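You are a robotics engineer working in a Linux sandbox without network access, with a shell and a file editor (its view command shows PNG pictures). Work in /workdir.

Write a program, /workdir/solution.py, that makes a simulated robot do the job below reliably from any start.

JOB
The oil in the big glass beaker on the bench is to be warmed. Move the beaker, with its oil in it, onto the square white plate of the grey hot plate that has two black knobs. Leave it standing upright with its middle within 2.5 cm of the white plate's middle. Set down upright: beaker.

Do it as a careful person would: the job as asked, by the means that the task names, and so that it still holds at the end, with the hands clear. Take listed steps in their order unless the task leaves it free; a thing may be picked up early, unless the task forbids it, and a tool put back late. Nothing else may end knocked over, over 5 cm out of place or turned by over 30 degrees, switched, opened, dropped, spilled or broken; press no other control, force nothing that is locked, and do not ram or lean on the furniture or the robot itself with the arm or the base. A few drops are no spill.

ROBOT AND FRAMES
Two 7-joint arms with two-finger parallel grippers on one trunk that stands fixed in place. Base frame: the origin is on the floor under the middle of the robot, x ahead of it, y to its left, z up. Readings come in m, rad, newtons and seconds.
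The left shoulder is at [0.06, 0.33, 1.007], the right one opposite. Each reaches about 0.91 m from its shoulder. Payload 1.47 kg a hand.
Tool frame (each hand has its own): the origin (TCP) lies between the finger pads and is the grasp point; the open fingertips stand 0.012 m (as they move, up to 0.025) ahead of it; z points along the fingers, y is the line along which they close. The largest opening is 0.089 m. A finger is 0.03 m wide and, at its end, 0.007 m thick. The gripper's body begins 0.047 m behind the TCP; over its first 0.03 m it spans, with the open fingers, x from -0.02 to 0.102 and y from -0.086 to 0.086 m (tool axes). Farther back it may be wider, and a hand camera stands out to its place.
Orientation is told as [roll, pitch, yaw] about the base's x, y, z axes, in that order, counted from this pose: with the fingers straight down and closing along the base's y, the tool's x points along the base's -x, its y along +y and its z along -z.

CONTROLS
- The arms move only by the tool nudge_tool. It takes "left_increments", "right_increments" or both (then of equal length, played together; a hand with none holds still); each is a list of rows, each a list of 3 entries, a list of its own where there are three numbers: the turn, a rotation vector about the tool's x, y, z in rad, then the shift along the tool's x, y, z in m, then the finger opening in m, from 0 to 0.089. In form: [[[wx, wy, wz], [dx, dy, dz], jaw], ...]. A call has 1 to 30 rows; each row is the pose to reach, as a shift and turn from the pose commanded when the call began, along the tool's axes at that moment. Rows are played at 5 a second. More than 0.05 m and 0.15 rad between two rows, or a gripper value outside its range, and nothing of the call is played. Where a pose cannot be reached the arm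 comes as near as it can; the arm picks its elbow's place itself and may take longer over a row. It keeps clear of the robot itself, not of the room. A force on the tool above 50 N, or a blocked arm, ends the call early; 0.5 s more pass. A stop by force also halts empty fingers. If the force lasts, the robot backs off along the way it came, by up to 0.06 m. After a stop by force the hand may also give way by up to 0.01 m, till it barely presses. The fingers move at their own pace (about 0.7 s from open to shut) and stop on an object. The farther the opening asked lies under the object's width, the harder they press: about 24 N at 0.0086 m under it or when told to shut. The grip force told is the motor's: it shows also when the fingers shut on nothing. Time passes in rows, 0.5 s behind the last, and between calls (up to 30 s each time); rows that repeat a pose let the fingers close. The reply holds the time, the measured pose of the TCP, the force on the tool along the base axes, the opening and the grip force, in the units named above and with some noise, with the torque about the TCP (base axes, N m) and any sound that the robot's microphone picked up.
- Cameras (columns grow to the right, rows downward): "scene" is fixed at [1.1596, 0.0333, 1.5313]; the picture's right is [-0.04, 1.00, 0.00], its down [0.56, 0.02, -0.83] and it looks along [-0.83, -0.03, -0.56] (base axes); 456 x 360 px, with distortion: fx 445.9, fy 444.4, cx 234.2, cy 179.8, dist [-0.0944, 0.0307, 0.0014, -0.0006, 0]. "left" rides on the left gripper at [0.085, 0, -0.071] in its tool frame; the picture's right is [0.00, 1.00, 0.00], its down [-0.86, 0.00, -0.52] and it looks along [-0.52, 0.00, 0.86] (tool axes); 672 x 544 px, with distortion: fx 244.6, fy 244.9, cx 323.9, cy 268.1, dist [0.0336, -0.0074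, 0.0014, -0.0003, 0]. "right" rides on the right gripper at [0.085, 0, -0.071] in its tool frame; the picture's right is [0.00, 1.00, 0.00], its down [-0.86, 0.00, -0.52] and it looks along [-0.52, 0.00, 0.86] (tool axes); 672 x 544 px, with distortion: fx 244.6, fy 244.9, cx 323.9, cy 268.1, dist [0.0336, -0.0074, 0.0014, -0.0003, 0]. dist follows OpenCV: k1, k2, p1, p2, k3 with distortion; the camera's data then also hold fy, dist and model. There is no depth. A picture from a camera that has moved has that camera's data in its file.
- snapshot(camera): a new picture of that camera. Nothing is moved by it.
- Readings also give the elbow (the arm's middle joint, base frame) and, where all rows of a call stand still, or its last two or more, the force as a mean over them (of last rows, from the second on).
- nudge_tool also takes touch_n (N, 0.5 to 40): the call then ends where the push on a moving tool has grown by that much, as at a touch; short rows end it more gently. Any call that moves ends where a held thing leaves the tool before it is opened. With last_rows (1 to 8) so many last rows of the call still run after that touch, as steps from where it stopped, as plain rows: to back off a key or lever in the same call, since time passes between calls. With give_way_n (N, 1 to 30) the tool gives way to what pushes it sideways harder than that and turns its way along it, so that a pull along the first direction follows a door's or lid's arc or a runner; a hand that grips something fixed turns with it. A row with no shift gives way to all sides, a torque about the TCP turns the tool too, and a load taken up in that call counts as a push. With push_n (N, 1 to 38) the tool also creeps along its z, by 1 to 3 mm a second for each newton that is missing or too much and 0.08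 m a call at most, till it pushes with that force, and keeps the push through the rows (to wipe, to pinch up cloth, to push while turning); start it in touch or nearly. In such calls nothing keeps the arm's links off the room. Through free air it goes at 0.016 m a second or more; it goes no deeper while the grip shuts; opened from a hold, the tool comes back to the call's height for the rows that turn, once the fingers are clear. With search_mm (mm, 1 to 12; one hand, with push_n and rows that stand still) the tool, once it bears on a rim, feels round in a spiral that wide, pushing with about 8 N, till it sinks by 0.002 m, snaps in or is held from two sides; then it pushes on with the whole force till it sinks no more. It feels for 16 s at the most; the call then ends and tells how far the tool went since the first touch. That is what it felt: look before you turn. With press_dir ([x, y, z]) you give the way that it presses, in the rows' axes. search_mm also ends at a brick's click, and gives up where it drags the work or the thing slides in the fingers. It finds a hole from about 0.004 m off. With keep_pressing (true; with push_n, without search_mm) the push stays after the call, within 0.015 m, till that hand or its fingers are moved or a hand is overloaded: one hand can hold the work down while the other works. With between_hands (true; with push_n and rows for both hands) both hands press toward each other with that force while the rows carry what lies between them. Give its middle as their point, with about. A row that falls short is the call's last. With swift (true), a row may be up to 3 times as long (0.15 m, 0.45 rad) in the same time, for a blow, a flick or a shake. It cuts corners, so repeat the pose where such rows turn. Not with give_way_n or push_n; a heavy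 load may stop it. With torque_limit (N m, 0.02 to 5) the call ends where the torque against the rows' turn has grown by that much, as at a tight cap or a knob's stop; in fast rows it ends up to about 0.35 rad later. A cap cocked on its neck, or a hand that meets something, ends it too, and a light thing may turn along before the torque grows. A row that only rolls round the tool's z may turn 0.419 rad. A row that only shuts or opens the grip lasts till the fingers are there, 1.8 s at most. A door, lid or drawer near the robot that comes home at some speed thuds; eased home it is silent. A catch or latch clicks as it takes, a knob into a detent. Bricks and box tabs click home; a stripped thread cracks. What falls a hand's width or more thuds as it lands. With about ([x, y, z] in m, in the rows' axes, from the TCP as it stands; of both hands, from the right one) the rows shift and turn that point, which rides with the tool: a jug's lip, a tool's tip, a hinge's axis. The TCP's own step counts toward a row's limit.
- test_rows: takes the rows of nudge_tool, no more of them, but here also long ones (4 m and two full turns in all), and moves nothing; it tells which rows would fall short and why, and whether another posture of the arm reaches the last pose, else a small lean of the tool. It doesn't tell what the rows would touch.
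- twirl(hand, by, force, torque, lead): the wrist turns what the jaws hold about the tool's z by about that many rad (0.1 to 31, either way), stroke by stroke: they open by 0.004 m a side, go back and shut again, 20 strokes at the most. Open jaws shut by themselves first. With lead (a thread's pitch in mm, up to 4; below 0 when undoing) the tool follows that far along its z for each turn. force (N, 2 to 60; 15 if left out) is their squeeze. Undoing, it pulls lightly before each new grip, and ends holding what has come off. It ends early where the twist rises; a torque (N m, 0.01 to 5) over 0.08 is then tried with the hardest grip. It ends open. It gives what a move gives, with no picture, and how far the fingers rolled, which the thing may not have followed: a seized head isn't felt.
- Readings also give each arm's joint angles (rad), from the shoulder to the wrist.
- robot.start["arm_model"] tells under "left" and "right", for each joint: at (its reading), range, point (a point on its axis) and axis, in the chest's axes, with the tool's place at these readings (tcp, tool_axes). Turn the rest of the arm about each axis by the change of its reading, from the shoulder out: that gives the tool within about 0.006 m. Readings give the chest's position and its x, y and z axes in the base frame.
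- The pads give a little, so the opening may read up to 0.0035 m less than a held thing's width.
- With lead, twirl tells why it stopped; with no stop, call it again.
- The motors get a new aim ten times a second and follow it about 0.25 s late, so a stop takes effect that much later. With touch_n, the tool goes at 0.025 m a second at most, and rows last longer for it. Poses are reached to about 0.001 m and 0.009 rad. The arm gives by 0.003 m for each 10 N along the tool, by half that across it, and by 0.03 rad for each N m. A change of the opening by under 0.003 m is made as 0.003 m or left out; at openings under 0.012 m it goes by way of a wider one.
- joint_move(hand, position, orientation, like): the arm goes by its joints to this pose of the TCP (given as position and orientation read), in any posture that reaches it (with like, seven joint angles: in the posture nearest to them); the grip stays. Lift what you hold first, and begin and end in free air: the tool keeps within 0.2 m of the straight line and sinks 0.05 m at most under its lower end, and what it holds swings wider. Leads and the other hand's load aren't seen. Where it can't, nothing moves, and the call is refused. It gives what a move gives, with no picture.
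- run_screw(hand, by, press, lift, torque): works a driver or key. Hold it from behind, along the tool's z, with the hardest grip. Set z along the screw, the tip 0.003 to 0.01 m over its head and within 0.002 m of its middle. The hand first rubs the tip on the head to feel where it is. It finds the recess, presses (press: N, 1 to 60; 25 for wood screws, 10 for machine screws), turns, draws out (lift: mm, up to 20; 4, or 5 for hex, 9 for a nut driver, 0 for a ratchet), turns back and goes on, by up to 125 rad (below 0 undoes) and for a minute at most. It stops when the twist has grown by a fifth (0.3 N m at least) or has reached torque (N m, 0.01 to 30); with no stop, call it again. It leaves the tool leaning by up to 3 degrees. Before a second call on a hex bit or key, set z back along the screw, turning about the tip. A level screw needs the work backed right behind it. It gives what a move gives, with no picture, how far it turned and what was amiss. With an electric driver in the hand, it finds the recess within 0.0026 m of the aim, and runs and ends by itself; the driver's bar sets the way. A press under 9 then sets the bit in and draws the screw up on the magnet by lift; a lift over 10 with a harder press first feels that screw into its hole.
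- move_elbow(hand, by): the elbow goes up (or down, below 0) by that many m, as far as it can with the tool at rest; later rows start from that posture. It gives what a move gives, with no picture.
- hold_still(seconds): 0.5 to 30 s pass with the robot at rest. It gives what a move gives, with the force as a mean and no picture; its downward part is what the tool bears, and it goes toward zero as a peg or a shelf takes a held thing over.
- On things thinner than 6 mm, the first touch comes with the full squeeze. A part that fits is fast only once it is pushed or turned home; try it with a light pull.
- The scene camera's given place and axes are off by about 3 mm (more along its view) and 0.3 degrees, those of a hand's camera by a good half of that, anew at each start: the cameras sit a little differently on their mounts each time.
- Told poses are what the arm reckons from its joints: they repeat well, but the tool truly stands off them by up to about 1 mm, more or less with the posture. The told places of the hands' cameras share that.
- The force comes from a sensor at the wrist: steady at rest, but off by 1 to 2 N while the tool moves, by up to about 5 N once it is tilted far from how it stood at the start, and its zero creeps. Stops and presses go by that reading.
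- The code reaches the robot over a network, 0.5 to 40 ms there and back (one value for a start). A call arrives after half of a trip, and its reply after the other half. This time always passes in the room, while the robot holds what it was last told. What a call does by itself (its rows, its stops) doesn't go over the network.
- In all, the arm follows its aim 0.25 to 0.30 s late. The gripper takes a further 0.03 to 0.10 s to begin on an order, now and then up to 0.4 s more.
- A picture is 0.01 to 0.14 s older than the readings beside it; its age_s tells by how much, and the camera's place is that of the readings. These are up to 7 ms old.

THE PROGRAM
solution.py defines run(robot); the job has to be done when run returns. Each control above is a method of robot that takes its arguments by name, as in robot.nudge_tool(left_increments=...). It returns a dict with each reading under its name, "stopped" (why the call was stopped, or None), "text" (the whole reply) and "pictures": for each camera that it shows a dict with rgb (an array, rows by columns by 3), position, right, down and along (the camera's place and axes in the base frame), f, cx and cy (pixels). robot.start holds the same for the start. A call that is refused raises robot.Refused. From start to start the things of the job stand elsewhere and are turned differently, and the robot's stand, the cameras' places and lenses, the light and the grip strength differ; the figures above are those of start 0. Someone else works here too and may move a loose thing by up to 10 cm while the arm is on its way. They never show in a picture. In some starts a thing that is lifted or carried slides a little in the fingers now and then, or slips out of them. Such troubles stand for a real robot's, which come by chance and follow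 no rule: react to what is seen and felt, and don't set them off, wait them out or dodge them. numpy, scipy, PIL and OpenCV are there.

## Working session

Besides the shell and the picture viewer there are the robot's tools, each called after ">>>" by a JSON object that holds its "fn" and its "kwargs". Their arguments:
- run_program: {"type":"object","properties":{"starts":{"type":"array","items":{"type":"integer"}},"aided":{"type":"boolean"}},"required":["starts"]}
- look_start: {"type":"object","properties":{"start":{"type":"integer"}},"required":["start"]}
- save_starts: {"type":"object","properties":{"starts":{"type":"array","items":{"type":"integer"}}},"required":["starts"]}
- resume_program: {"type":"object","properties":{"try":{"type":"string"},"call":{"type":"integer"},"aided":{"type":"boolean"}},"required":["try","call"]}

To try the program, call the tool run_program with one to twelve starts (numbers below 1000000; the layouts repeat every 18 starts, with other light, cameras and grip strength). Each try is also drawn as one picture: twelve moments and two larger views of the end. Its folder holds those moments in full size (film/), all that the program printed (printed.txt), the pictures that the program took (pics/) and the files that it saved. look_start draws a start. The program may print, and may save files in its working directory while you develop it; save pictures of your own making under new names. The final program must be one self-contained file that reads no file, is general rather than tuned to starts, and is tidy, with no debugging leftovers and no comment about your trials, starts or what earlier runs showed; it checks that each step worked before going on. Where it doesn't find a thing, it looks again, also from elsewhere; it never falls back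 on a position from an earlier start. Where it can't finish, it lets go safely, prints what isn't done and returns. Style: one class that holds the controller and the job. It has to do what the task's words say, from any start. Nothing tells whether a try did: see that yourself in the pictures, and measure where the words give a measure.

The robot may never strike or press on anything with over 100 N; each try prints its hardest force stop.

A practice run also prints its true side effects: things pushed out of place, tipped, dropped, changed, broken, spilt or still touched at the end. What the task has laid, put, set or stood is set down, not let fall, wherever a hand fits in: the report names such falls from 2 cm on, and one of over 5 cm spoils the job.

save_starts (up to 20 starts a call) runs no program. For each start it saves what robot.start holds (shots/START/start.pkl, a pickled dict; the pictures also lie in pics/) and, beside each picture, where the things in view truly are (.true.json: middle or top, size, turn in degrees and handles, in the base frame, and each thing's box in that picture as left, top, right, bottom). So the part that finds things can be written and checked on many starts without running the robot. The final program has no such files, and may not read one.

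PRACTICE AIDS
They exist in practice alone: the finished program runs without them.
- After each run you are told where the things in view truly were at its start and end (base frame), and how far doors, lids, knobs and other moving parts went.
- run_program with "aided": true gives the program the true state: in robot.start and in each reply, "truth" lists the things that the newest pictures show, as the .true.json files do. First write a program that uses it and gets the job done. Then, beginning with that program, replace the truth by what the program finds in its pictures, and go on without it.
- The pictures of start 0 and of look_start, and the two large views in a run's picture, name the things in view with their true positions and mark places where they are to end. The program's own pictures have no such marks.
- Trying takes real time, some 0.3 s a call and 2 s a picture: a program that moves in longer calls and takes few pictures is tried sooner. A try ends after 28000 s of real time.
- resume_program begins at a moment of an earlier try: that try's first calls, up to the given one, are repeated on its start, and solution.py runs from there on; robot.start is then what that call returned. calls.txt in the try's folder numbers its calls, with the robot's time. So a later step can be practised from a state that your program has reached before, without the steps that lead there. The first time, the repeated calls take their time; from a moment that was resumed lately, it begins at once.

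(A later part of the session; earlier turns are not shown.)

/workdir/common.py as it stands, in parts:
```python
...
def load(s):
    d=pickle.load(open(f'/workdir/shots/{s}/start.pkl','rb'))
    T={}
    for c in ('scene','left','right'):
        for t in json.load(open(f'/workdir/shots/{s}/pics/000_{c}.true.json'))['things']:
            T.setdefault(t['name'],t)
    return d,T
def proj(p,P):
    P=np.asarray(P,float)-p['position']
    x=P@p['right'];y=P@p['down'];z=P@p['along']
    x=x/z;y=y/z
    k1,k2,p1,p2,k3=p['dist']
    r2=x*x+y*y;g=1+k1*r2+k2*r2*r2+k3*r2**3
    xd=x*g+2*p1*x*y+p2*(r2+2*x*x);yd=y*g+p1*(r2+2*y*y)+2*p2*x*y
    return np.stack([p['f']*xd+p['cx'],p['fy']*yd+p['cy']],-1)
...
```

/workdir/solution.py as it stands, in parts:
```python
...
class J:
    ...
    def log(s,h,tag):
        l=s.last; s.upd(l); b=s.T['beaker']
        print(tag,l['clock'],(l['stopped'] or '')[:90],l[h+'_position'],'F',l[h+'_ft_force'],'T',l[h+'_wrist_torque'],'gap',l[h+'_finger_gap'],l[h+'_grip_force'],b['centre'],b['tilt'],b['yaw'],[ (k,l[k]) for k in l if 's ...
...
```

View /workdir/runs/005_start1/film.png

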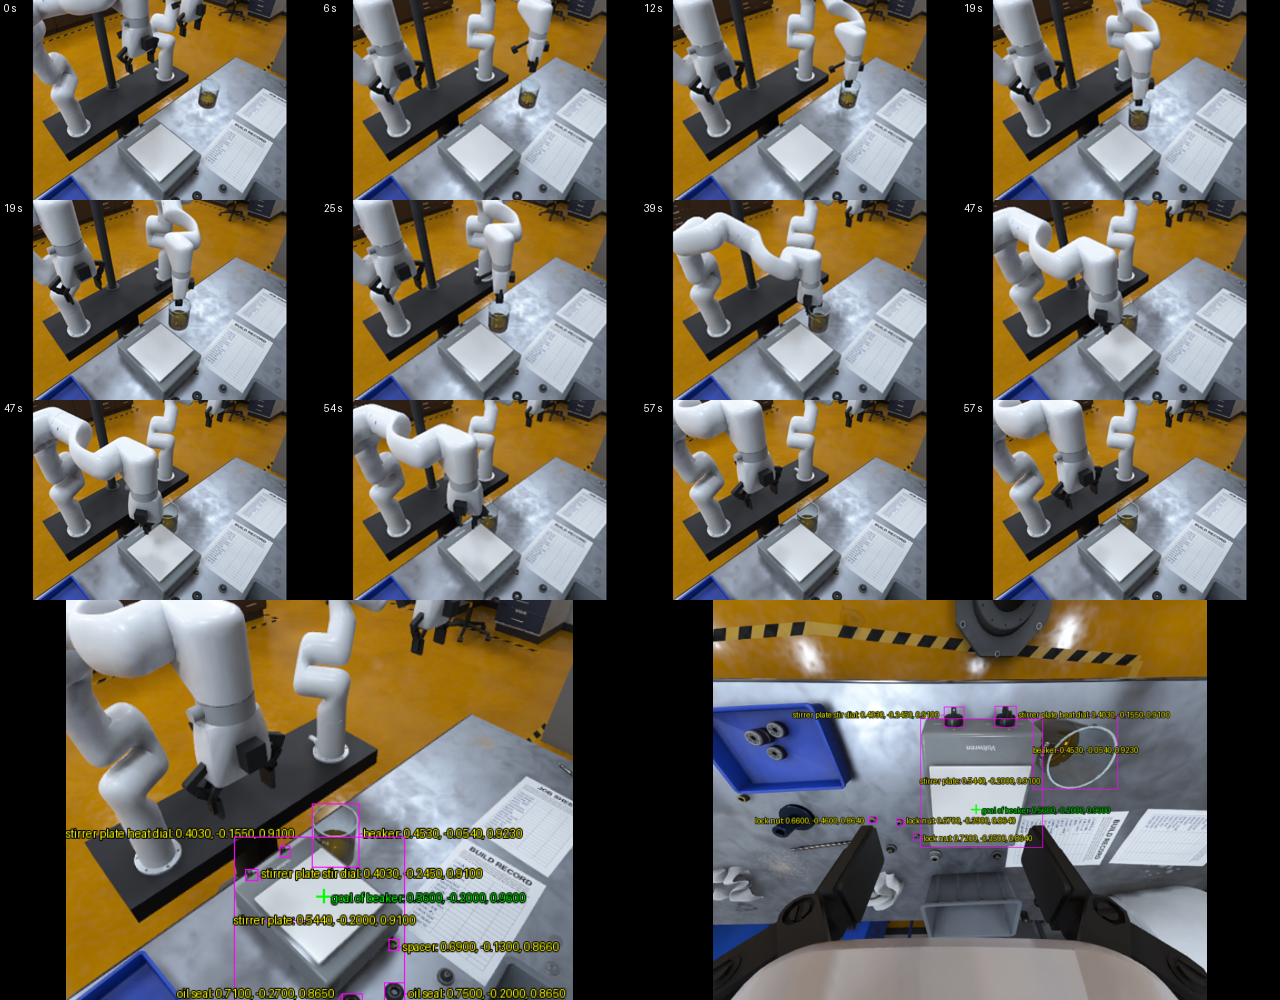

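```bash
cd /workdir && cat > vis.py <<'E'
import cv2
import numpy as np
from scipy.ndimage import uniform_filter1d
from scipy.optimize import least_squares

RIM_RADIUS=0.0442; BEAKER_HEIGHT=0.125; PLATE_SIDE=0.176; PLATE_HEIGHT=0.10
BENCH_AREA=(0.30,0.90,-0.50,0.55)

def prepare(picture):
    view=dict(picture)
    rgb=cv2.GaussianBlur(np.asarray(picture['rgb'],np.float32),(0,0),0.6)
    view['light']=np.log(rgb.mean(2)+20)
    soft=cv2.GaussianBlur(rgb,(0,0),1.2)+20
    view['amber']=np.log((soft[...,0]+soft[...,1])/2/soft[...,2])
    return view

def project(view,points):
    d=np.asarray(points,float)-view['position']
    depth=np.maximum(d@view['along'],1e-3)
    x,y=d@view['right']/depth,d@view['down']/depth
    r2=x*x+y*y
    k1,k2,p1,p2,k3=view['dist']
    gain=1+r2*(k1+r2*(k2+r2*k3))
    u=view['f']*(x*gain+2*p1*x*y+p2*(r2+2*x*x))+view['cx']
    v=view['fy']*(y*gain+p1*(r2+2*y*y)+2*p2*x*y)+view['cy']
    return np.where((r2<4)[...,None],np.stack([u,v],-1),-1e3),view['f']/depth

def sample(image,pixels):
    pixels=pixels.astype(np.float32)
    return cv2.remap(image,pixels[...,0],pixels[...,1],cv2.INTER_LINEAR,borderValue=np.nan)

def grid(area,step,z):
    x,y=np.meshgrid(np.arange(area[0],area[1],step),np.arange(area[2],area[3],step),indexing='ij')
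    return np.stack([x,y,np.full_like(x,z)],-1)

def rim_outline(pose,n=72):
    a=np.arange(n)*2*np.pi/n
    out=np.stack([np.cos(a),np.sin(a),0*a],-1)
    return pose[:3]+RIM_RADIUS*out,out

def plate_outline(pose,n=16):
    a=np.repeat(pose[3]+np.arange(4)*np.pi/2,n)
    out=np.stack([np.cos(a),np.sin(a),0*a],-1)
    run=np.tile(np.linspace(-0.43,0.43,n),4)[:,None]*np.cross([0,0,1],out)
    return pose[:3]+PLATE_SIDE*(out/2+run),out

def rim_contrast(inner,on,outer):
    bright=on-np.maximum(inner,outer)
    dark=np.where(on>np.log(170),np.minimum(inner,outer)-on,-1)
    return np.maximum(bright,dark)/0.08

def plate_contrast(inner,on,outer):
    return np.where(inner-outer<1.1,(inner-outer)/0.25,0)

def vote(views,area,z,outlines,contrast,step,flank):
    pad=int(0.14/step) if contrast is plate_contrast else int(0.06/step)
    cells=grid(np.add(area,np.array([-1,1,-1,1])*pad*step),step,z)
    h,w=cells.shape[0]-2*pad,cells.shape[1]-2*pad
    votes=np.zeros((len(outlines),h,w),np.float32)
    for view in views:
        flat=sample(view['light'],project(view,cells)[0])
        for total,(points,out) in zip(votes,outlines):
            shifts=np.rint((points[:,None]+np.array([-flank,0,flank])[:,None]*out[:,None])/step).astype(int)+pad
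            for three in shifts:
                c=contrast(*(flat[i:i+h,j:j+w] for i,j,_ in three))
                total+=np.fmin(np.fmax(c,0),1)/len(points)
    return cells[pad:pad+h,pad:pad+w],votes

def fit(views,pose,outline,contrast,height_weight=0.0):
    pose=np.array(pose,float); z0=pose[2]
    for reach in (14,8,4):
        points,out=outline(pose)
        matches=[]
        for view in views:
            pixel,scale=project(view,points)
            along=project(view,points+0.001*np.cross([0,0,1],out))[0]-pixel
            normal=along[:,::-1]*[1,-1]/(np.linalg.norm(along,axis=1,keepdims=True)+1e-9)
            normal*=np.sign(np.sum(normal*(project(view,points+0.001*out)[0]-pixel),1,keepdims=True))
            step=np.maximum(0.5,0.0006*scale)[:,None]*normal
            offsets=np.arange(-reach-7,reach+8)
            profile=sample(view['light'],pixel[:,None]+offsets[:,None]*step[:,None])
            smooth=(profile[:,:-2]+profile[:,1:-1]+profile[:,2:])/3
            g=6 if contrast is rim_contrast else 3
            n=2*reach+1
            c=np.nan_to_num(contrast(smooth[:,6-g:6-g+n],smooth[:,6:6+n],smooth[:,6+g:6+g+n]),nan=0)
            best=(c*(1-0.3*(np.arange(-reach,reach+1)/reach)**2)).argmax(1)
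            strength=np.clip(c.max(1),0,1)*(c.max(1)>0.3)
            matches.append((view,pixel+(best-reach)[:,None]*step,step/(np.sum(step*step,1,keepdims=True)+1e-9),strength))
        def errors(p):
            pts=outline(p)[0]
            return np.array([np.sum((project(v,pts)[0]-q)*n,1)*(s>0) for v,q,n,s in matches])
        wts=np.array([m[3] for m in matches])
        def residuals(p):
            return np.append((errors(p)*wts).ravel(),0.0)
        pose=least_squares(residuals,pose,loss='cauchy',f_scale=1.5,x_scale=0.001,max_nfev=20).x
    support=((wts>0)&(np.abs(errors(pose))<2.5)).mean(1)
    return pose,support

def oil_seen(views,rim):
    a=np.arange(24)*np.pi/12
    ring=np.stack([np.cos(a),np.sin(a),0*a],-1)
    mid=rim[:3]-[0,0,BEAKER_HEIGHT-0.03]
    res=[]
    for v in views:
        vals=sample(v['amber'],project(v,np.stack([mid+0.02*ring,mid+0.09*ring]))[0])
        if np.isfinite(vals[0]).all(): res.append(np.median(vals[0])-np.nanpercentile(vals[1],35))
        else: res.append(0)
    return np.array(res)

def peaks(cells,votes,count,apart):
    votes=votes.copy()
    for _ in range(count):
        i=np.unravel_index(votes.argmax(),votes.shape)
        yield cells[i],votes[i]
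        votes[np.linalg.norm(cells-cells[i],axis=-1)<apart]=0

def find_rim(views,area,z):
    cells,votes=vote(views,area,z,[rim_outline(np.zeros(3),40)],rim_contrast,0.002,0.006)
    res=[]
    for c,v in peaks(cells,votes[0],4,0.015):
        pose,sup=fit(views,c,rim_outline,rim_contrast)
        res.append((pose,sup,oil_seen(views,pose),v))
    return res

def find_plate(views,area,heights):
    yaws=np.radians(np.arange(-40,50,10))
    outlines=[plate_outline(np.array([0,0,0,a]),5) for a in yaws]
    c=[]
    for z in heights:
        cells,votes=vote(views,area,z,outlines,plate_contrast,0.005,0.012)
        k,i,j=np.unravel_index(votes.argmax(),votes.shape)
        c.append((votes.max(),np.append(cells[i,j],yaws[k])))
    c.sort(key=lambda t:-t[0])
    return [fit(views,p,plate_outline,plate_contrast)+(v,) for v,p in c[:4]]
E
cat > t1.py <<'E'
import sys,time; from common import *; from vis import *
np.set_printoptions(precision=2,suppress=True,linewidth=200)
for s in range(int(sys.argv[1]),int(sys.argv[2])):
    d,T=load(s); V=[prepare(d['pictures'][c]) for c in ('scene','left','right')]
    t=time.time(); P=find_plate(V,BENCH_AREA,np.arange(0.88,1.06,0.015)); t1=time.time()
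    p=max(P,key=lambda r:r[1].sum())
    R=find_rim(V,BENCH_AREA,p[0][2]+0.025); t2=time.time()
    b=np.array(T['beaker']['centre']);b[2]=0.985
    good=[r for r in R if np.linalg.norm(r[0]-b)<0.01]; bad=[r for r in R if np.linalg.norm(r[0]-b)>=0.01]
    g=max(good,key=lambda r:r[1].sum()) if good else None; w=max(bad,key=lambda r:r[1].sum()) if bad else None
    print(s,'P',np.round((p[0][:3]-T['plate']['top'])*1000).astype(int),p[1],'| B',*( [np.round((g[0]-b)*1000).astype(int),g[1],g[2]] if g else ['MISS']),'| bad',*([w[1],w[2]] if w else []))
print(t1-t,t2-t1)
E
python3 t1.py 0 24
```

```text
0 P [ 0 -1  0] [1.   0.66 0.67] | B [-1 -2  1] [0.69 0.51 0.5 ] [0.65 0.2  0.41] | bad [0.14 0.29 0.29] [ 0.    0.02 -0.03]
1 P [ 1 -2 -2] [0.56 1.   0.8 ] | B [-5 -2  6] [0.29 0.47 0.5 ] [0.65 0.16 0.36] | bad [0.39 0.28 0.25] [0.03 0.01 0.  ]
2 P [ 3 -4 -3] [0.86 0.67 1.  ] | B [ 2 -1  2] [0.65 0.46 0.43] [0.09 0.39 0.41] | bad [0.15 0.46 0.18] [0.   0.01 0.  ]
3 P [-3  0 -1] [0.86 0.56 1.  ] | B [-7 -5  3] [0.22 0.6  0.61] [0.69 0.33 0.44] | bad [0.36 0.26 0.28] [0.05 0.   0.  ]
4 P [-6 -3  4] [0.98 0.47 0.84] | B [-6 -5  4] [0.83 0.64 0.71] [0.63 0.27 0.35] | bad [0.96 0.32 0.31] [0.63 0.27 0.37]
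5 P [-2 -3 -2] [0.5  0.62 1.  ] | B [-1 -2 -2] [0.56 0.64 0.54] [0.45 0.33 0.39] | bad [0.36 0.24 0.22] [0.31 0.07 0.16]
6 P [-5  1  3] [1.   0.77 0.97] | B [-4 -5  4] [0.29 0.61 0.64] [0.74 0.23 0.42] | bad [0.36 0.18 0.24] [0.02 0.04 0.12]
7 P [-3 -1  0] [1.   0.77 0.97] | B [-6 -3  3] [0.64 0.49 0.54] [0.77 0.21 0.48] | bad [0.17 0.19 0.15] [0.75 0.32 0.11]
8 P [ 0 -2 -3] [0.55 0.83 1.  ] | B [-1 -4  1] [0.67 0.54 0.72] [0.65 0.42 0.43] | bad [0.49 0.12 0.08] [-0.03 -0.    0.01]
9 P [-2 -1 -2] [0.75 0.88 1.  ] | B [-3  0 -1] [0.5  0.54 0.76] [0.43 0.25 0.24] | bad [0.5  0.43 0.17] [0.39 0.21 0.27]
10 P [1 2 0] [0.97 0.59 0.84] | B [ 1  2 -1] [0.54 0.42 0.74] [0.6  0.29 0.34] | bad [0.43 0.29 0.42] [0.24 0.02 0.02]
11 P [-3  0 -1] [0.89 0.41 1.  ] | B [ 1  3 -6] [0.43 0.53 0.71] [0.61 0.26 0.38] | bad
12 P [ 2 -3 -5] [1.   0.39 0.8 ] | B [-1 -3 -1] [0.51 0.46 0.42] [0.65 0.34 0.54] | bad [0.06 0.32 0.26] [0.07 0.06 0.46]
13 P [-3  1 -1] [0.73 0.62 1.  ] | B [-7 -2  1] [0.53 0.65 0.4 ] [0.81 0.33 0.37] | bad [0.18 0.42 0.  ] [0.   0.03 0.06]
14 P [-5 -3  3] [0.92 0.36 1.  ] | B [-4 -3  6] [0.57 0.58 0.62] [0.33 0.21 0.3 ] | bad [0.49 0.29 0.1 ] [-0.    0.03 -0.01]
15 P [ 1 -5 -4] [1.  0.8 1. ] | B [-2 -6 -1] [0.6  0.71 0.18] [0.06 0.24 0.35] | bad [0.32 0.21 0.18] [0.2  0.14 0.19]
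16 P [-7 -1  0] [1.   0.56 0.86] | B [-7 -1  0] [0.57 0.53 0.5 ] [0.54 0.28 0.5 ] | bad [0.18 0.24 0.22] [ 0.   -0.01 -0.07]
17 P [-4 -1 -2] [1.   0.66 1.  ] | B [-4 -2  2] [0.83 0.58 0.65] [0.78 0.38 0.59] | bad [0.33 0.14 0.31] [ 1.38 -0.3  -0.02]
18 P [-4  0 -1] [0.95 0.73 1.  ] | B [-3  0 -2] [0.74 0.47 0.53] [0.72 0.24 0.35] | bad [0.08 0.49 0.29] [ 0.07  0.03 -0.01]
19 P [ 0  2 -1] [0.41 0.97 0.98] | B [-3 -2  3] [0.4  0.5  0.62] [0.68 0.19 0.38] | bad [0.08 0.51 0.39] [0.01 0.01 0.  ]
20 P [ 0  0 -1] [0.89 0.27 0.95] | B [4 5 1] [0.65 0.39 0.11] [0.67 0.4  0.11] | bad [0.22 0.32 0.14] [0.41 0.35 0.11]
21 P [-2 -2  2] [0.95 0.53 1.  ] | B [-3  0  1] [0.53 0.46 0.58] [0.79 0.27 0.38] | bad [0.1  0.25 0.25] [-0.04  0.04 -0.03]
22 P [ 3 -1 -2] [0.88 0.92 0.55] | B [ 4  1 -7] [0.57 0.5  0.36] [0.9  0.23 0.36] | bad [0.18 0.17 0.33] [0.01 0.01 0.17]
23 P [-7  0  1] [1.   0.34 0.86] | B [-6  0 -2] [0.43 0.68 0.36] [0.46 0.31 0.4 ] | bad [0.21 0.19 0.39] [ 0.   -0.01  0.12]
0.6277785301208496 0.19139766693115234
```

```bash
cd /workdir && cat > t2.py <<'E'
import sys,glob,collections; from common import *; import vis; from vis import *
np.set_printoptions(precision=2,suppress=True,linewidth=200)
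E=collections.defaultdict(list); tiles=[]
for f in sorted(glob.glob('runs/005*/shots.pkl')):
    for sh in pickle.load(open(f,'rb')):
        v=prepare(sh['pic']); b=np.array(sh['truth']['beaker']['centre'])+[0,0,0.0605]
        if sh['tag']!='plate':
            p,sup=fit([v],b+[0.002,-0.002,0.001],rim_outline,rim_contrast)
            R=np.array([v['right'],v['down'],v['along']])
            E['B',sh['tag'],sh['cam']=='scene'].append([*((p-b)*1000),*(R@(p-b)*1000),sup[0],oil_seen([v],p)[0]])
        g=np.array(sh['truth']['plate']['top'])
        if sh['tag'] in('plate','end') or sh['tag'] in('carried','held','up') and b[2]>1.06:
            p,sup=fit([v],[*g,0],plate_outline,plate_contrast); R=np.array([v['right'],v['down'],v['along']])
            E['P',sh['tag'],sh['cam']=='scene'].append([*((p[:3]-g)*1000),*(R@(p[:3]-g)*1000),sup[0],np.degrees(p[3])])
        if 'start5' in f or 'start11' in f:
            if sh['tag'] in ('hover','down','end','up') and sh['cam']=='right':
                im=cv2.resize(sh['pic']['rgb'],None,fx=2,fy=2,interpolation=cv2.INTER_CUBIC)
                for dz,col in((0,(255,0,0)),(-0.068,(0,255,0))):
                    for u in project(v,rim_outline(b+[0,0,dz],36)[0])[0]: cv2.circle(im,tuple(np.rint(u*2+0.5).astype(int)),1,col,-1)
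                u,w=(project(v,b-[0,0,0.02])[0]*2).astype(int); tiles.append(cv2.copyMakeBorder(im,300,300,300,300,0)[w+80:w+520,u+80:u+520])
for k,e in sorted(E.items()):
    e=np.array(e); print(k,len(e),'mean',e.mean(0),'sd',e.std(0),'minsup',e[:,6].min().round(2),e[:,7].min().round(2))
cv2.imwrite('z.png',np.vstack([np.hstack(tiles[:4]),np.hstack(tiles[4:8])])[...,::-1])
E
python3 t2.py
```

```text
('B', 'carried', False) 22 mean [-0.87 -2.4   8.49 -1.44  3.03 -8.1   0.65  0.32] sd [ 1.73 11.34 27.44  6.17 22.41 18.6   0.15  0.24] minsup 0.0 0.0
('B', 'carried', True) 22 mean [ 19.27  -7.95  35.8   -1.52  -5.9  -46.77   0.62   0.4 ] sd [37.14 33.13 30.88 11.47  5.48 52.54  0.13  0.15] minsup 0.4 0.17
('B', 'down', False) 22 mean [-3.61  0.63  3.34  0.87 -1.82 -5.    0.57  0.35] sd [3.68 2.7  3.07 3.6  1.04 3.44 0.05 0.19] minsup 0.49 0.15
('B', 'end', False) 12 mean [-10.23  -4.08  10.22  -4.08  -3.46 -14.04   0.84   0.22] sd [1.57 2.95 3.15 2.93 2.41 2.6  0.05 0.02] minsup 0.79 0.15
('B', 'end', True) 12 mean [ 20.45   0.62  36.14   3.27  -6.84 -48.33   0.81   0.33] sd [15.95 24.69  9.8   7.49  4.99 14.49  0.13  0.09] minsup 0.61 0.2
('B', 'held', False) 34 mean [-0.05  1.21  2.16  0.46 -1.28 -3.31  0.63  0.41] sd [2.1  3.65 2.43 2.86 1.12 2.74 0.06 0.25] minsup 0.5 0.17
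('B', 'hover', False) 22 mean [ -4.7    0.17  10.26  -0.41   0.97 -11.4    0.89   0.94] sd [1.67 3.07 1.82 2.55 1.12 1.99 0.04 0.09] minsup 0.82 0.8
('B', 'low', False) 22 mean [-4.98  0.27  7.43 -0.43 -0.6  -9.04  0.82  0.24] sd [1.6  3.01 1.72 2.76 1.12 1.86 0.07 0.1 ] minsup 0.67 0.12
('B', 'up', False) 22 mean [ -4.84  -0.85  10.88  -0.87   2.15 -11.39   0.75   0.22] sd [ 2.06  5.51 14.57  3.62 11.99  9.87  0.15  0.09] minsup 0.11 0.0
('P', 'carried', False) 11 mean [ 0.83 -0.62 -3.95  0.35 -1.22  3.88  0.79 -0.23] sd [1.9  1.3  2.05 1.81 1.21 2.18 0.03 0.08] minsup 0.75 -0.4
('P', 'carried', True) 11 mean [-2.8  -0.56 -1.73 -1.19 -0.92  3.88  0.86 -0.13] sd [4.35 3.67 3.34 3.32 3.39 3.85 0.05 0.28] minsup 0.77 -0.67
('P', 'end', False) 12 mean [ 0.19 -0.73 -2.99 -0.73 -1.38  2.66  0.93 -0.17] sd [1.81 1.93 1.99 1.93 1.55 2.2  0.02 0.14] minsup 0.91 -0.47
('P', 'end', True) 12 mean [-2.26 -0.85 -1.5  -1.36 -0.6   3.09  0.89 -0.11] sd [3.52 3.41 3.52 3.24 3.86 2.72 0.09 0.25] minsup 0.72 -0.65
('P', 'held', False) 11 mean [-2.27  4.29  0.57  0.41 -3.85 -2.98  0.52  1.35] sd [4.53 2.95 1.71 4.62 2.46 2.18 0.1  4.26] minsup 0.31 -1.08
('P', 'plate', False) 12 mean [ 0.25 -0.65 -2.64 -0.65 -1.14  2.39  1.   -0.1 ] sd [1.8  1.88 1.87 1.88 1.56 2.07 0.   0.13] minsup 1.0 -0.41
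('P', 'up', False) 11 mean [ 0.64 -0.62 -3.8   0.25 -1.22  3.7   0.95 -0.1 ] sd [1.96 1.33 1.94 1.87 1.22 2.1  0.01 0.08] minsup 0.94 -0.29
```

View /workdir/z.png

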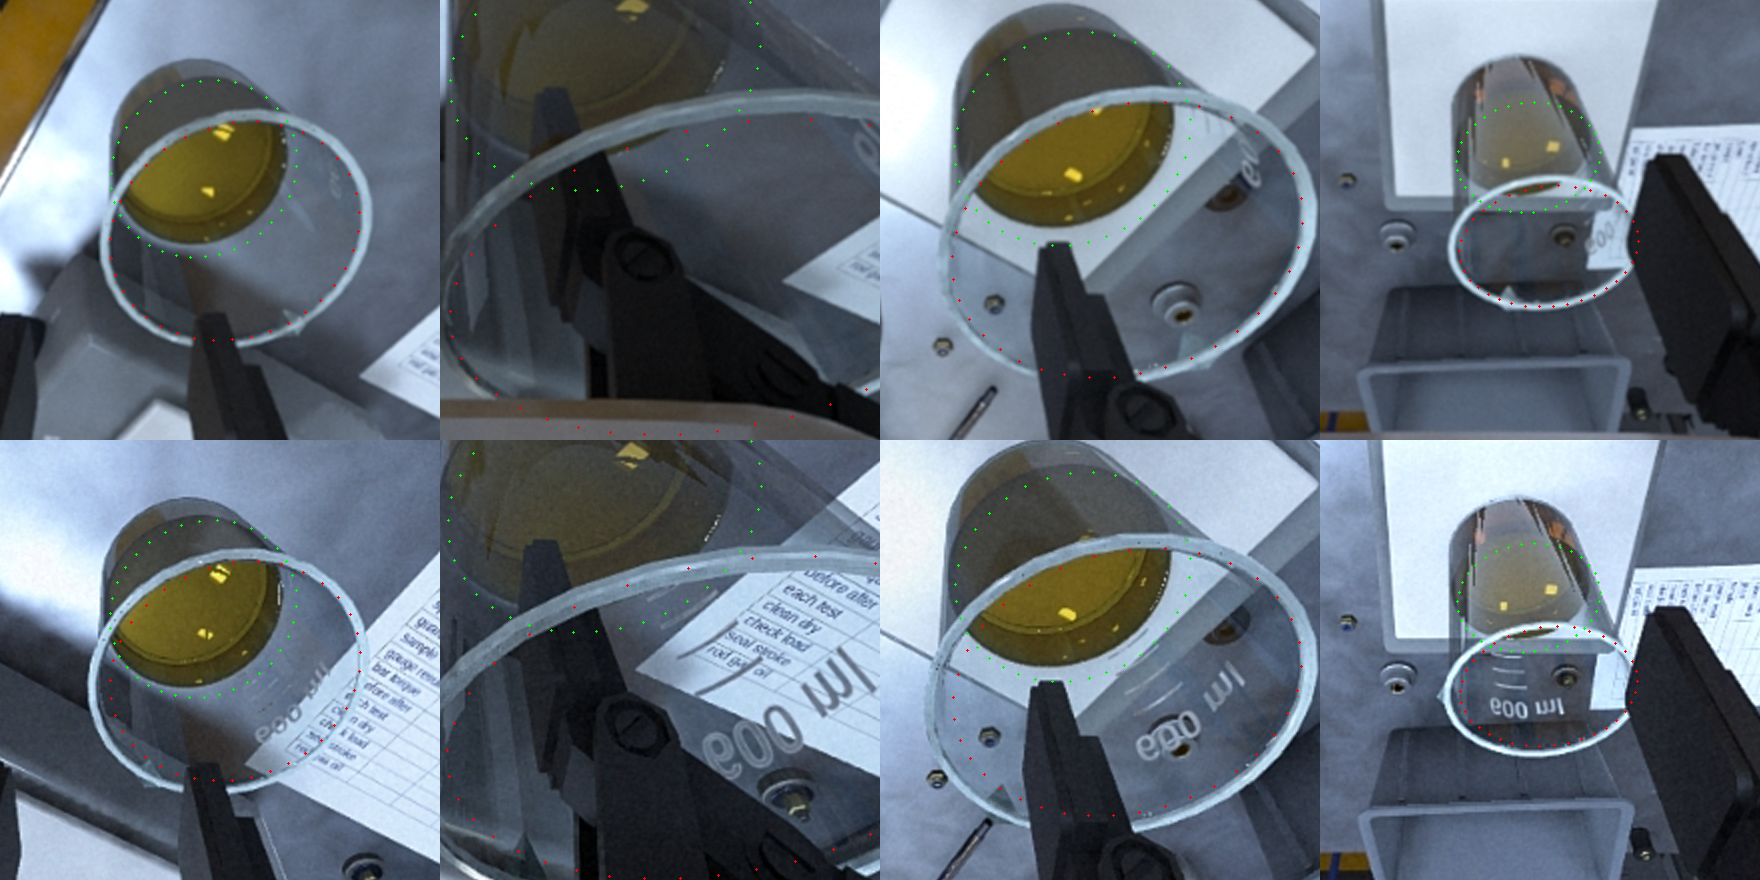

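```bash
cd /workdir && sed -i 's/RIM_RADIUS=0.0442/RIM_RADIUS=0.0467/; s/PLATE_SIDE=0.176/PLATE_SIDE=0.174/' vis.py && sed -i 's/0.0605/0.062/; s/-0.068/-0.082/' t2.py && python3 t2.py
```

```text
('B', 'carried', False) 22 mean [ 3.71 -3.1   5.24 -1.33  5.22 -2.97  0.65  0.32] sd [ 1.89 11.36 32.04  7.4  24.59 22.65  0.14  0.26] minsup 0.04 0.0
('B', 'carried', True) 22 mean [-3.37 -6.32  3.47 -2.76 -2.86  0.29  0.62  0.44] sd [40.24 26.63 31.33 12.37  4.12 56.45  0.12  0.16] minsup 0.43 0.18
('B', 'down', False) 22 mean [-0.93 -0.28  0.62 -0.24 -0.21 -0.85  0.57  0.36] sd [2.33 1.62 2.24 2.53 1.17 2.4  0.07 0.2 ] minsup 0.47 0.17
('B', 'end', False) 12 mean [ 0.07 -0.8  -0.56 -0.8  -0.22  0.51  0.84  0.24] sd [1.57 1.85 2.09 1.85 1.35 2.24 0.05 0.02] minsup 0.79 0.19
('B', 'end', True) 12 mean [ 1.41 -2.36  4.6  -0.8  -3.07 -3.53  0.82  0.35] sd [ 4.18  6.86  7.89  4.13  3.87 10.04  0.12  0.11] minsup 0.64 0.21
('B', 'held', False) 34 mean [ 4.5  -0.23 -2.21  1.36  0.42  2.81  0.62  0.45] sd [2.46 2.03 2.15 4.73 1.19 2.49 0.06 0.3 ] minsup 0.51 0.19
('B', 'hover', False) 22 mean [-0.14 -0.52  0.55 -0.2  -0.24 -0.78  0.89  0.94] sd [1.69 1.58 1.93 1.75 1.17 2.12 0.05 0.09] minsup 0.82 0.8
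('B', 'low', False) 22 mean [-0.39 -0.39  0.58 -0.24 -0.29 -0.86  0.82  0.26] sd [1.61 1.57 1.76 1.72 1.16 1.9  0.06 0.1 ] minsup 0.67 0.11
('B', 'up', False) 22 mean [-0.61 -0.32  0.89 -0.26 -0.16 -1.13  0.75  0.24] sd [1.6  1.42 1.85 1.51 1.1  2.09 0.14 0.1 ] minsup 0.14 0.0
('P', 'carried', False) 11 mean [-0.12 -0.08 -1.7  -0.16 -0.88  1.46  0.79 -0.22] sd [1.87 1.31 1.97 1.8  1.19 2.11 0.03 0.09] minsup 0.73 -0.43
('P', 'carried', True) 11 mean [ 1.07  0.28  5.54 -0.26 -2.49 -5.66  0.86 -0.11] sd [3.9  3.94 3.22 3.59 3.45 3.16 0.05 0.3 ] minsup 0.77 -0.71
('P', 'end', False) 12 mean [-2.12 -1.28  0.33 -1.27 -1.64 -1.39  0.93 -0.18] sd [1.75 1.94 1.94 1.94 1.55 2.11 0.02 0.09] minsup 0.91 -0.35
('P', 'end', True) 12 mean [ 1.72 -0.46  5.95 -0.53 -2.28 -6.58  0.9  -0.07] sd [3.95 4.28 3.7  3.6  3.85 3.12 0.09 0.24] minsup 0.72 -0.49
('P', 'held', False) 11 mean [-4.02  8.06  2.95  0.98 -6.16 -7.15  0.51  1.05] sd [4.4  6.82 2.32 6.67 3.47 3.83 0.11 3.53] minsup 0.27 -1.15
('P', 'plate', False) 12 mean [-1.84 -1.24  0.25 -1.24 -1.44 -1.16  1.   -0.11] sd [1.79 1.85 1.86 1.85 1.57 2.05 0.   0.14] minsup 1.0 -0.43
('P', 'up', False) 11 mean [-0.27 -0.06 -1.18 -0.25 -0.7   0.97  0.95 -0.1 ] sd [1.97 1.31 1.92 1.87 1.21 2.07 0.01 0.09] minsup 0.94 -0.3
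```

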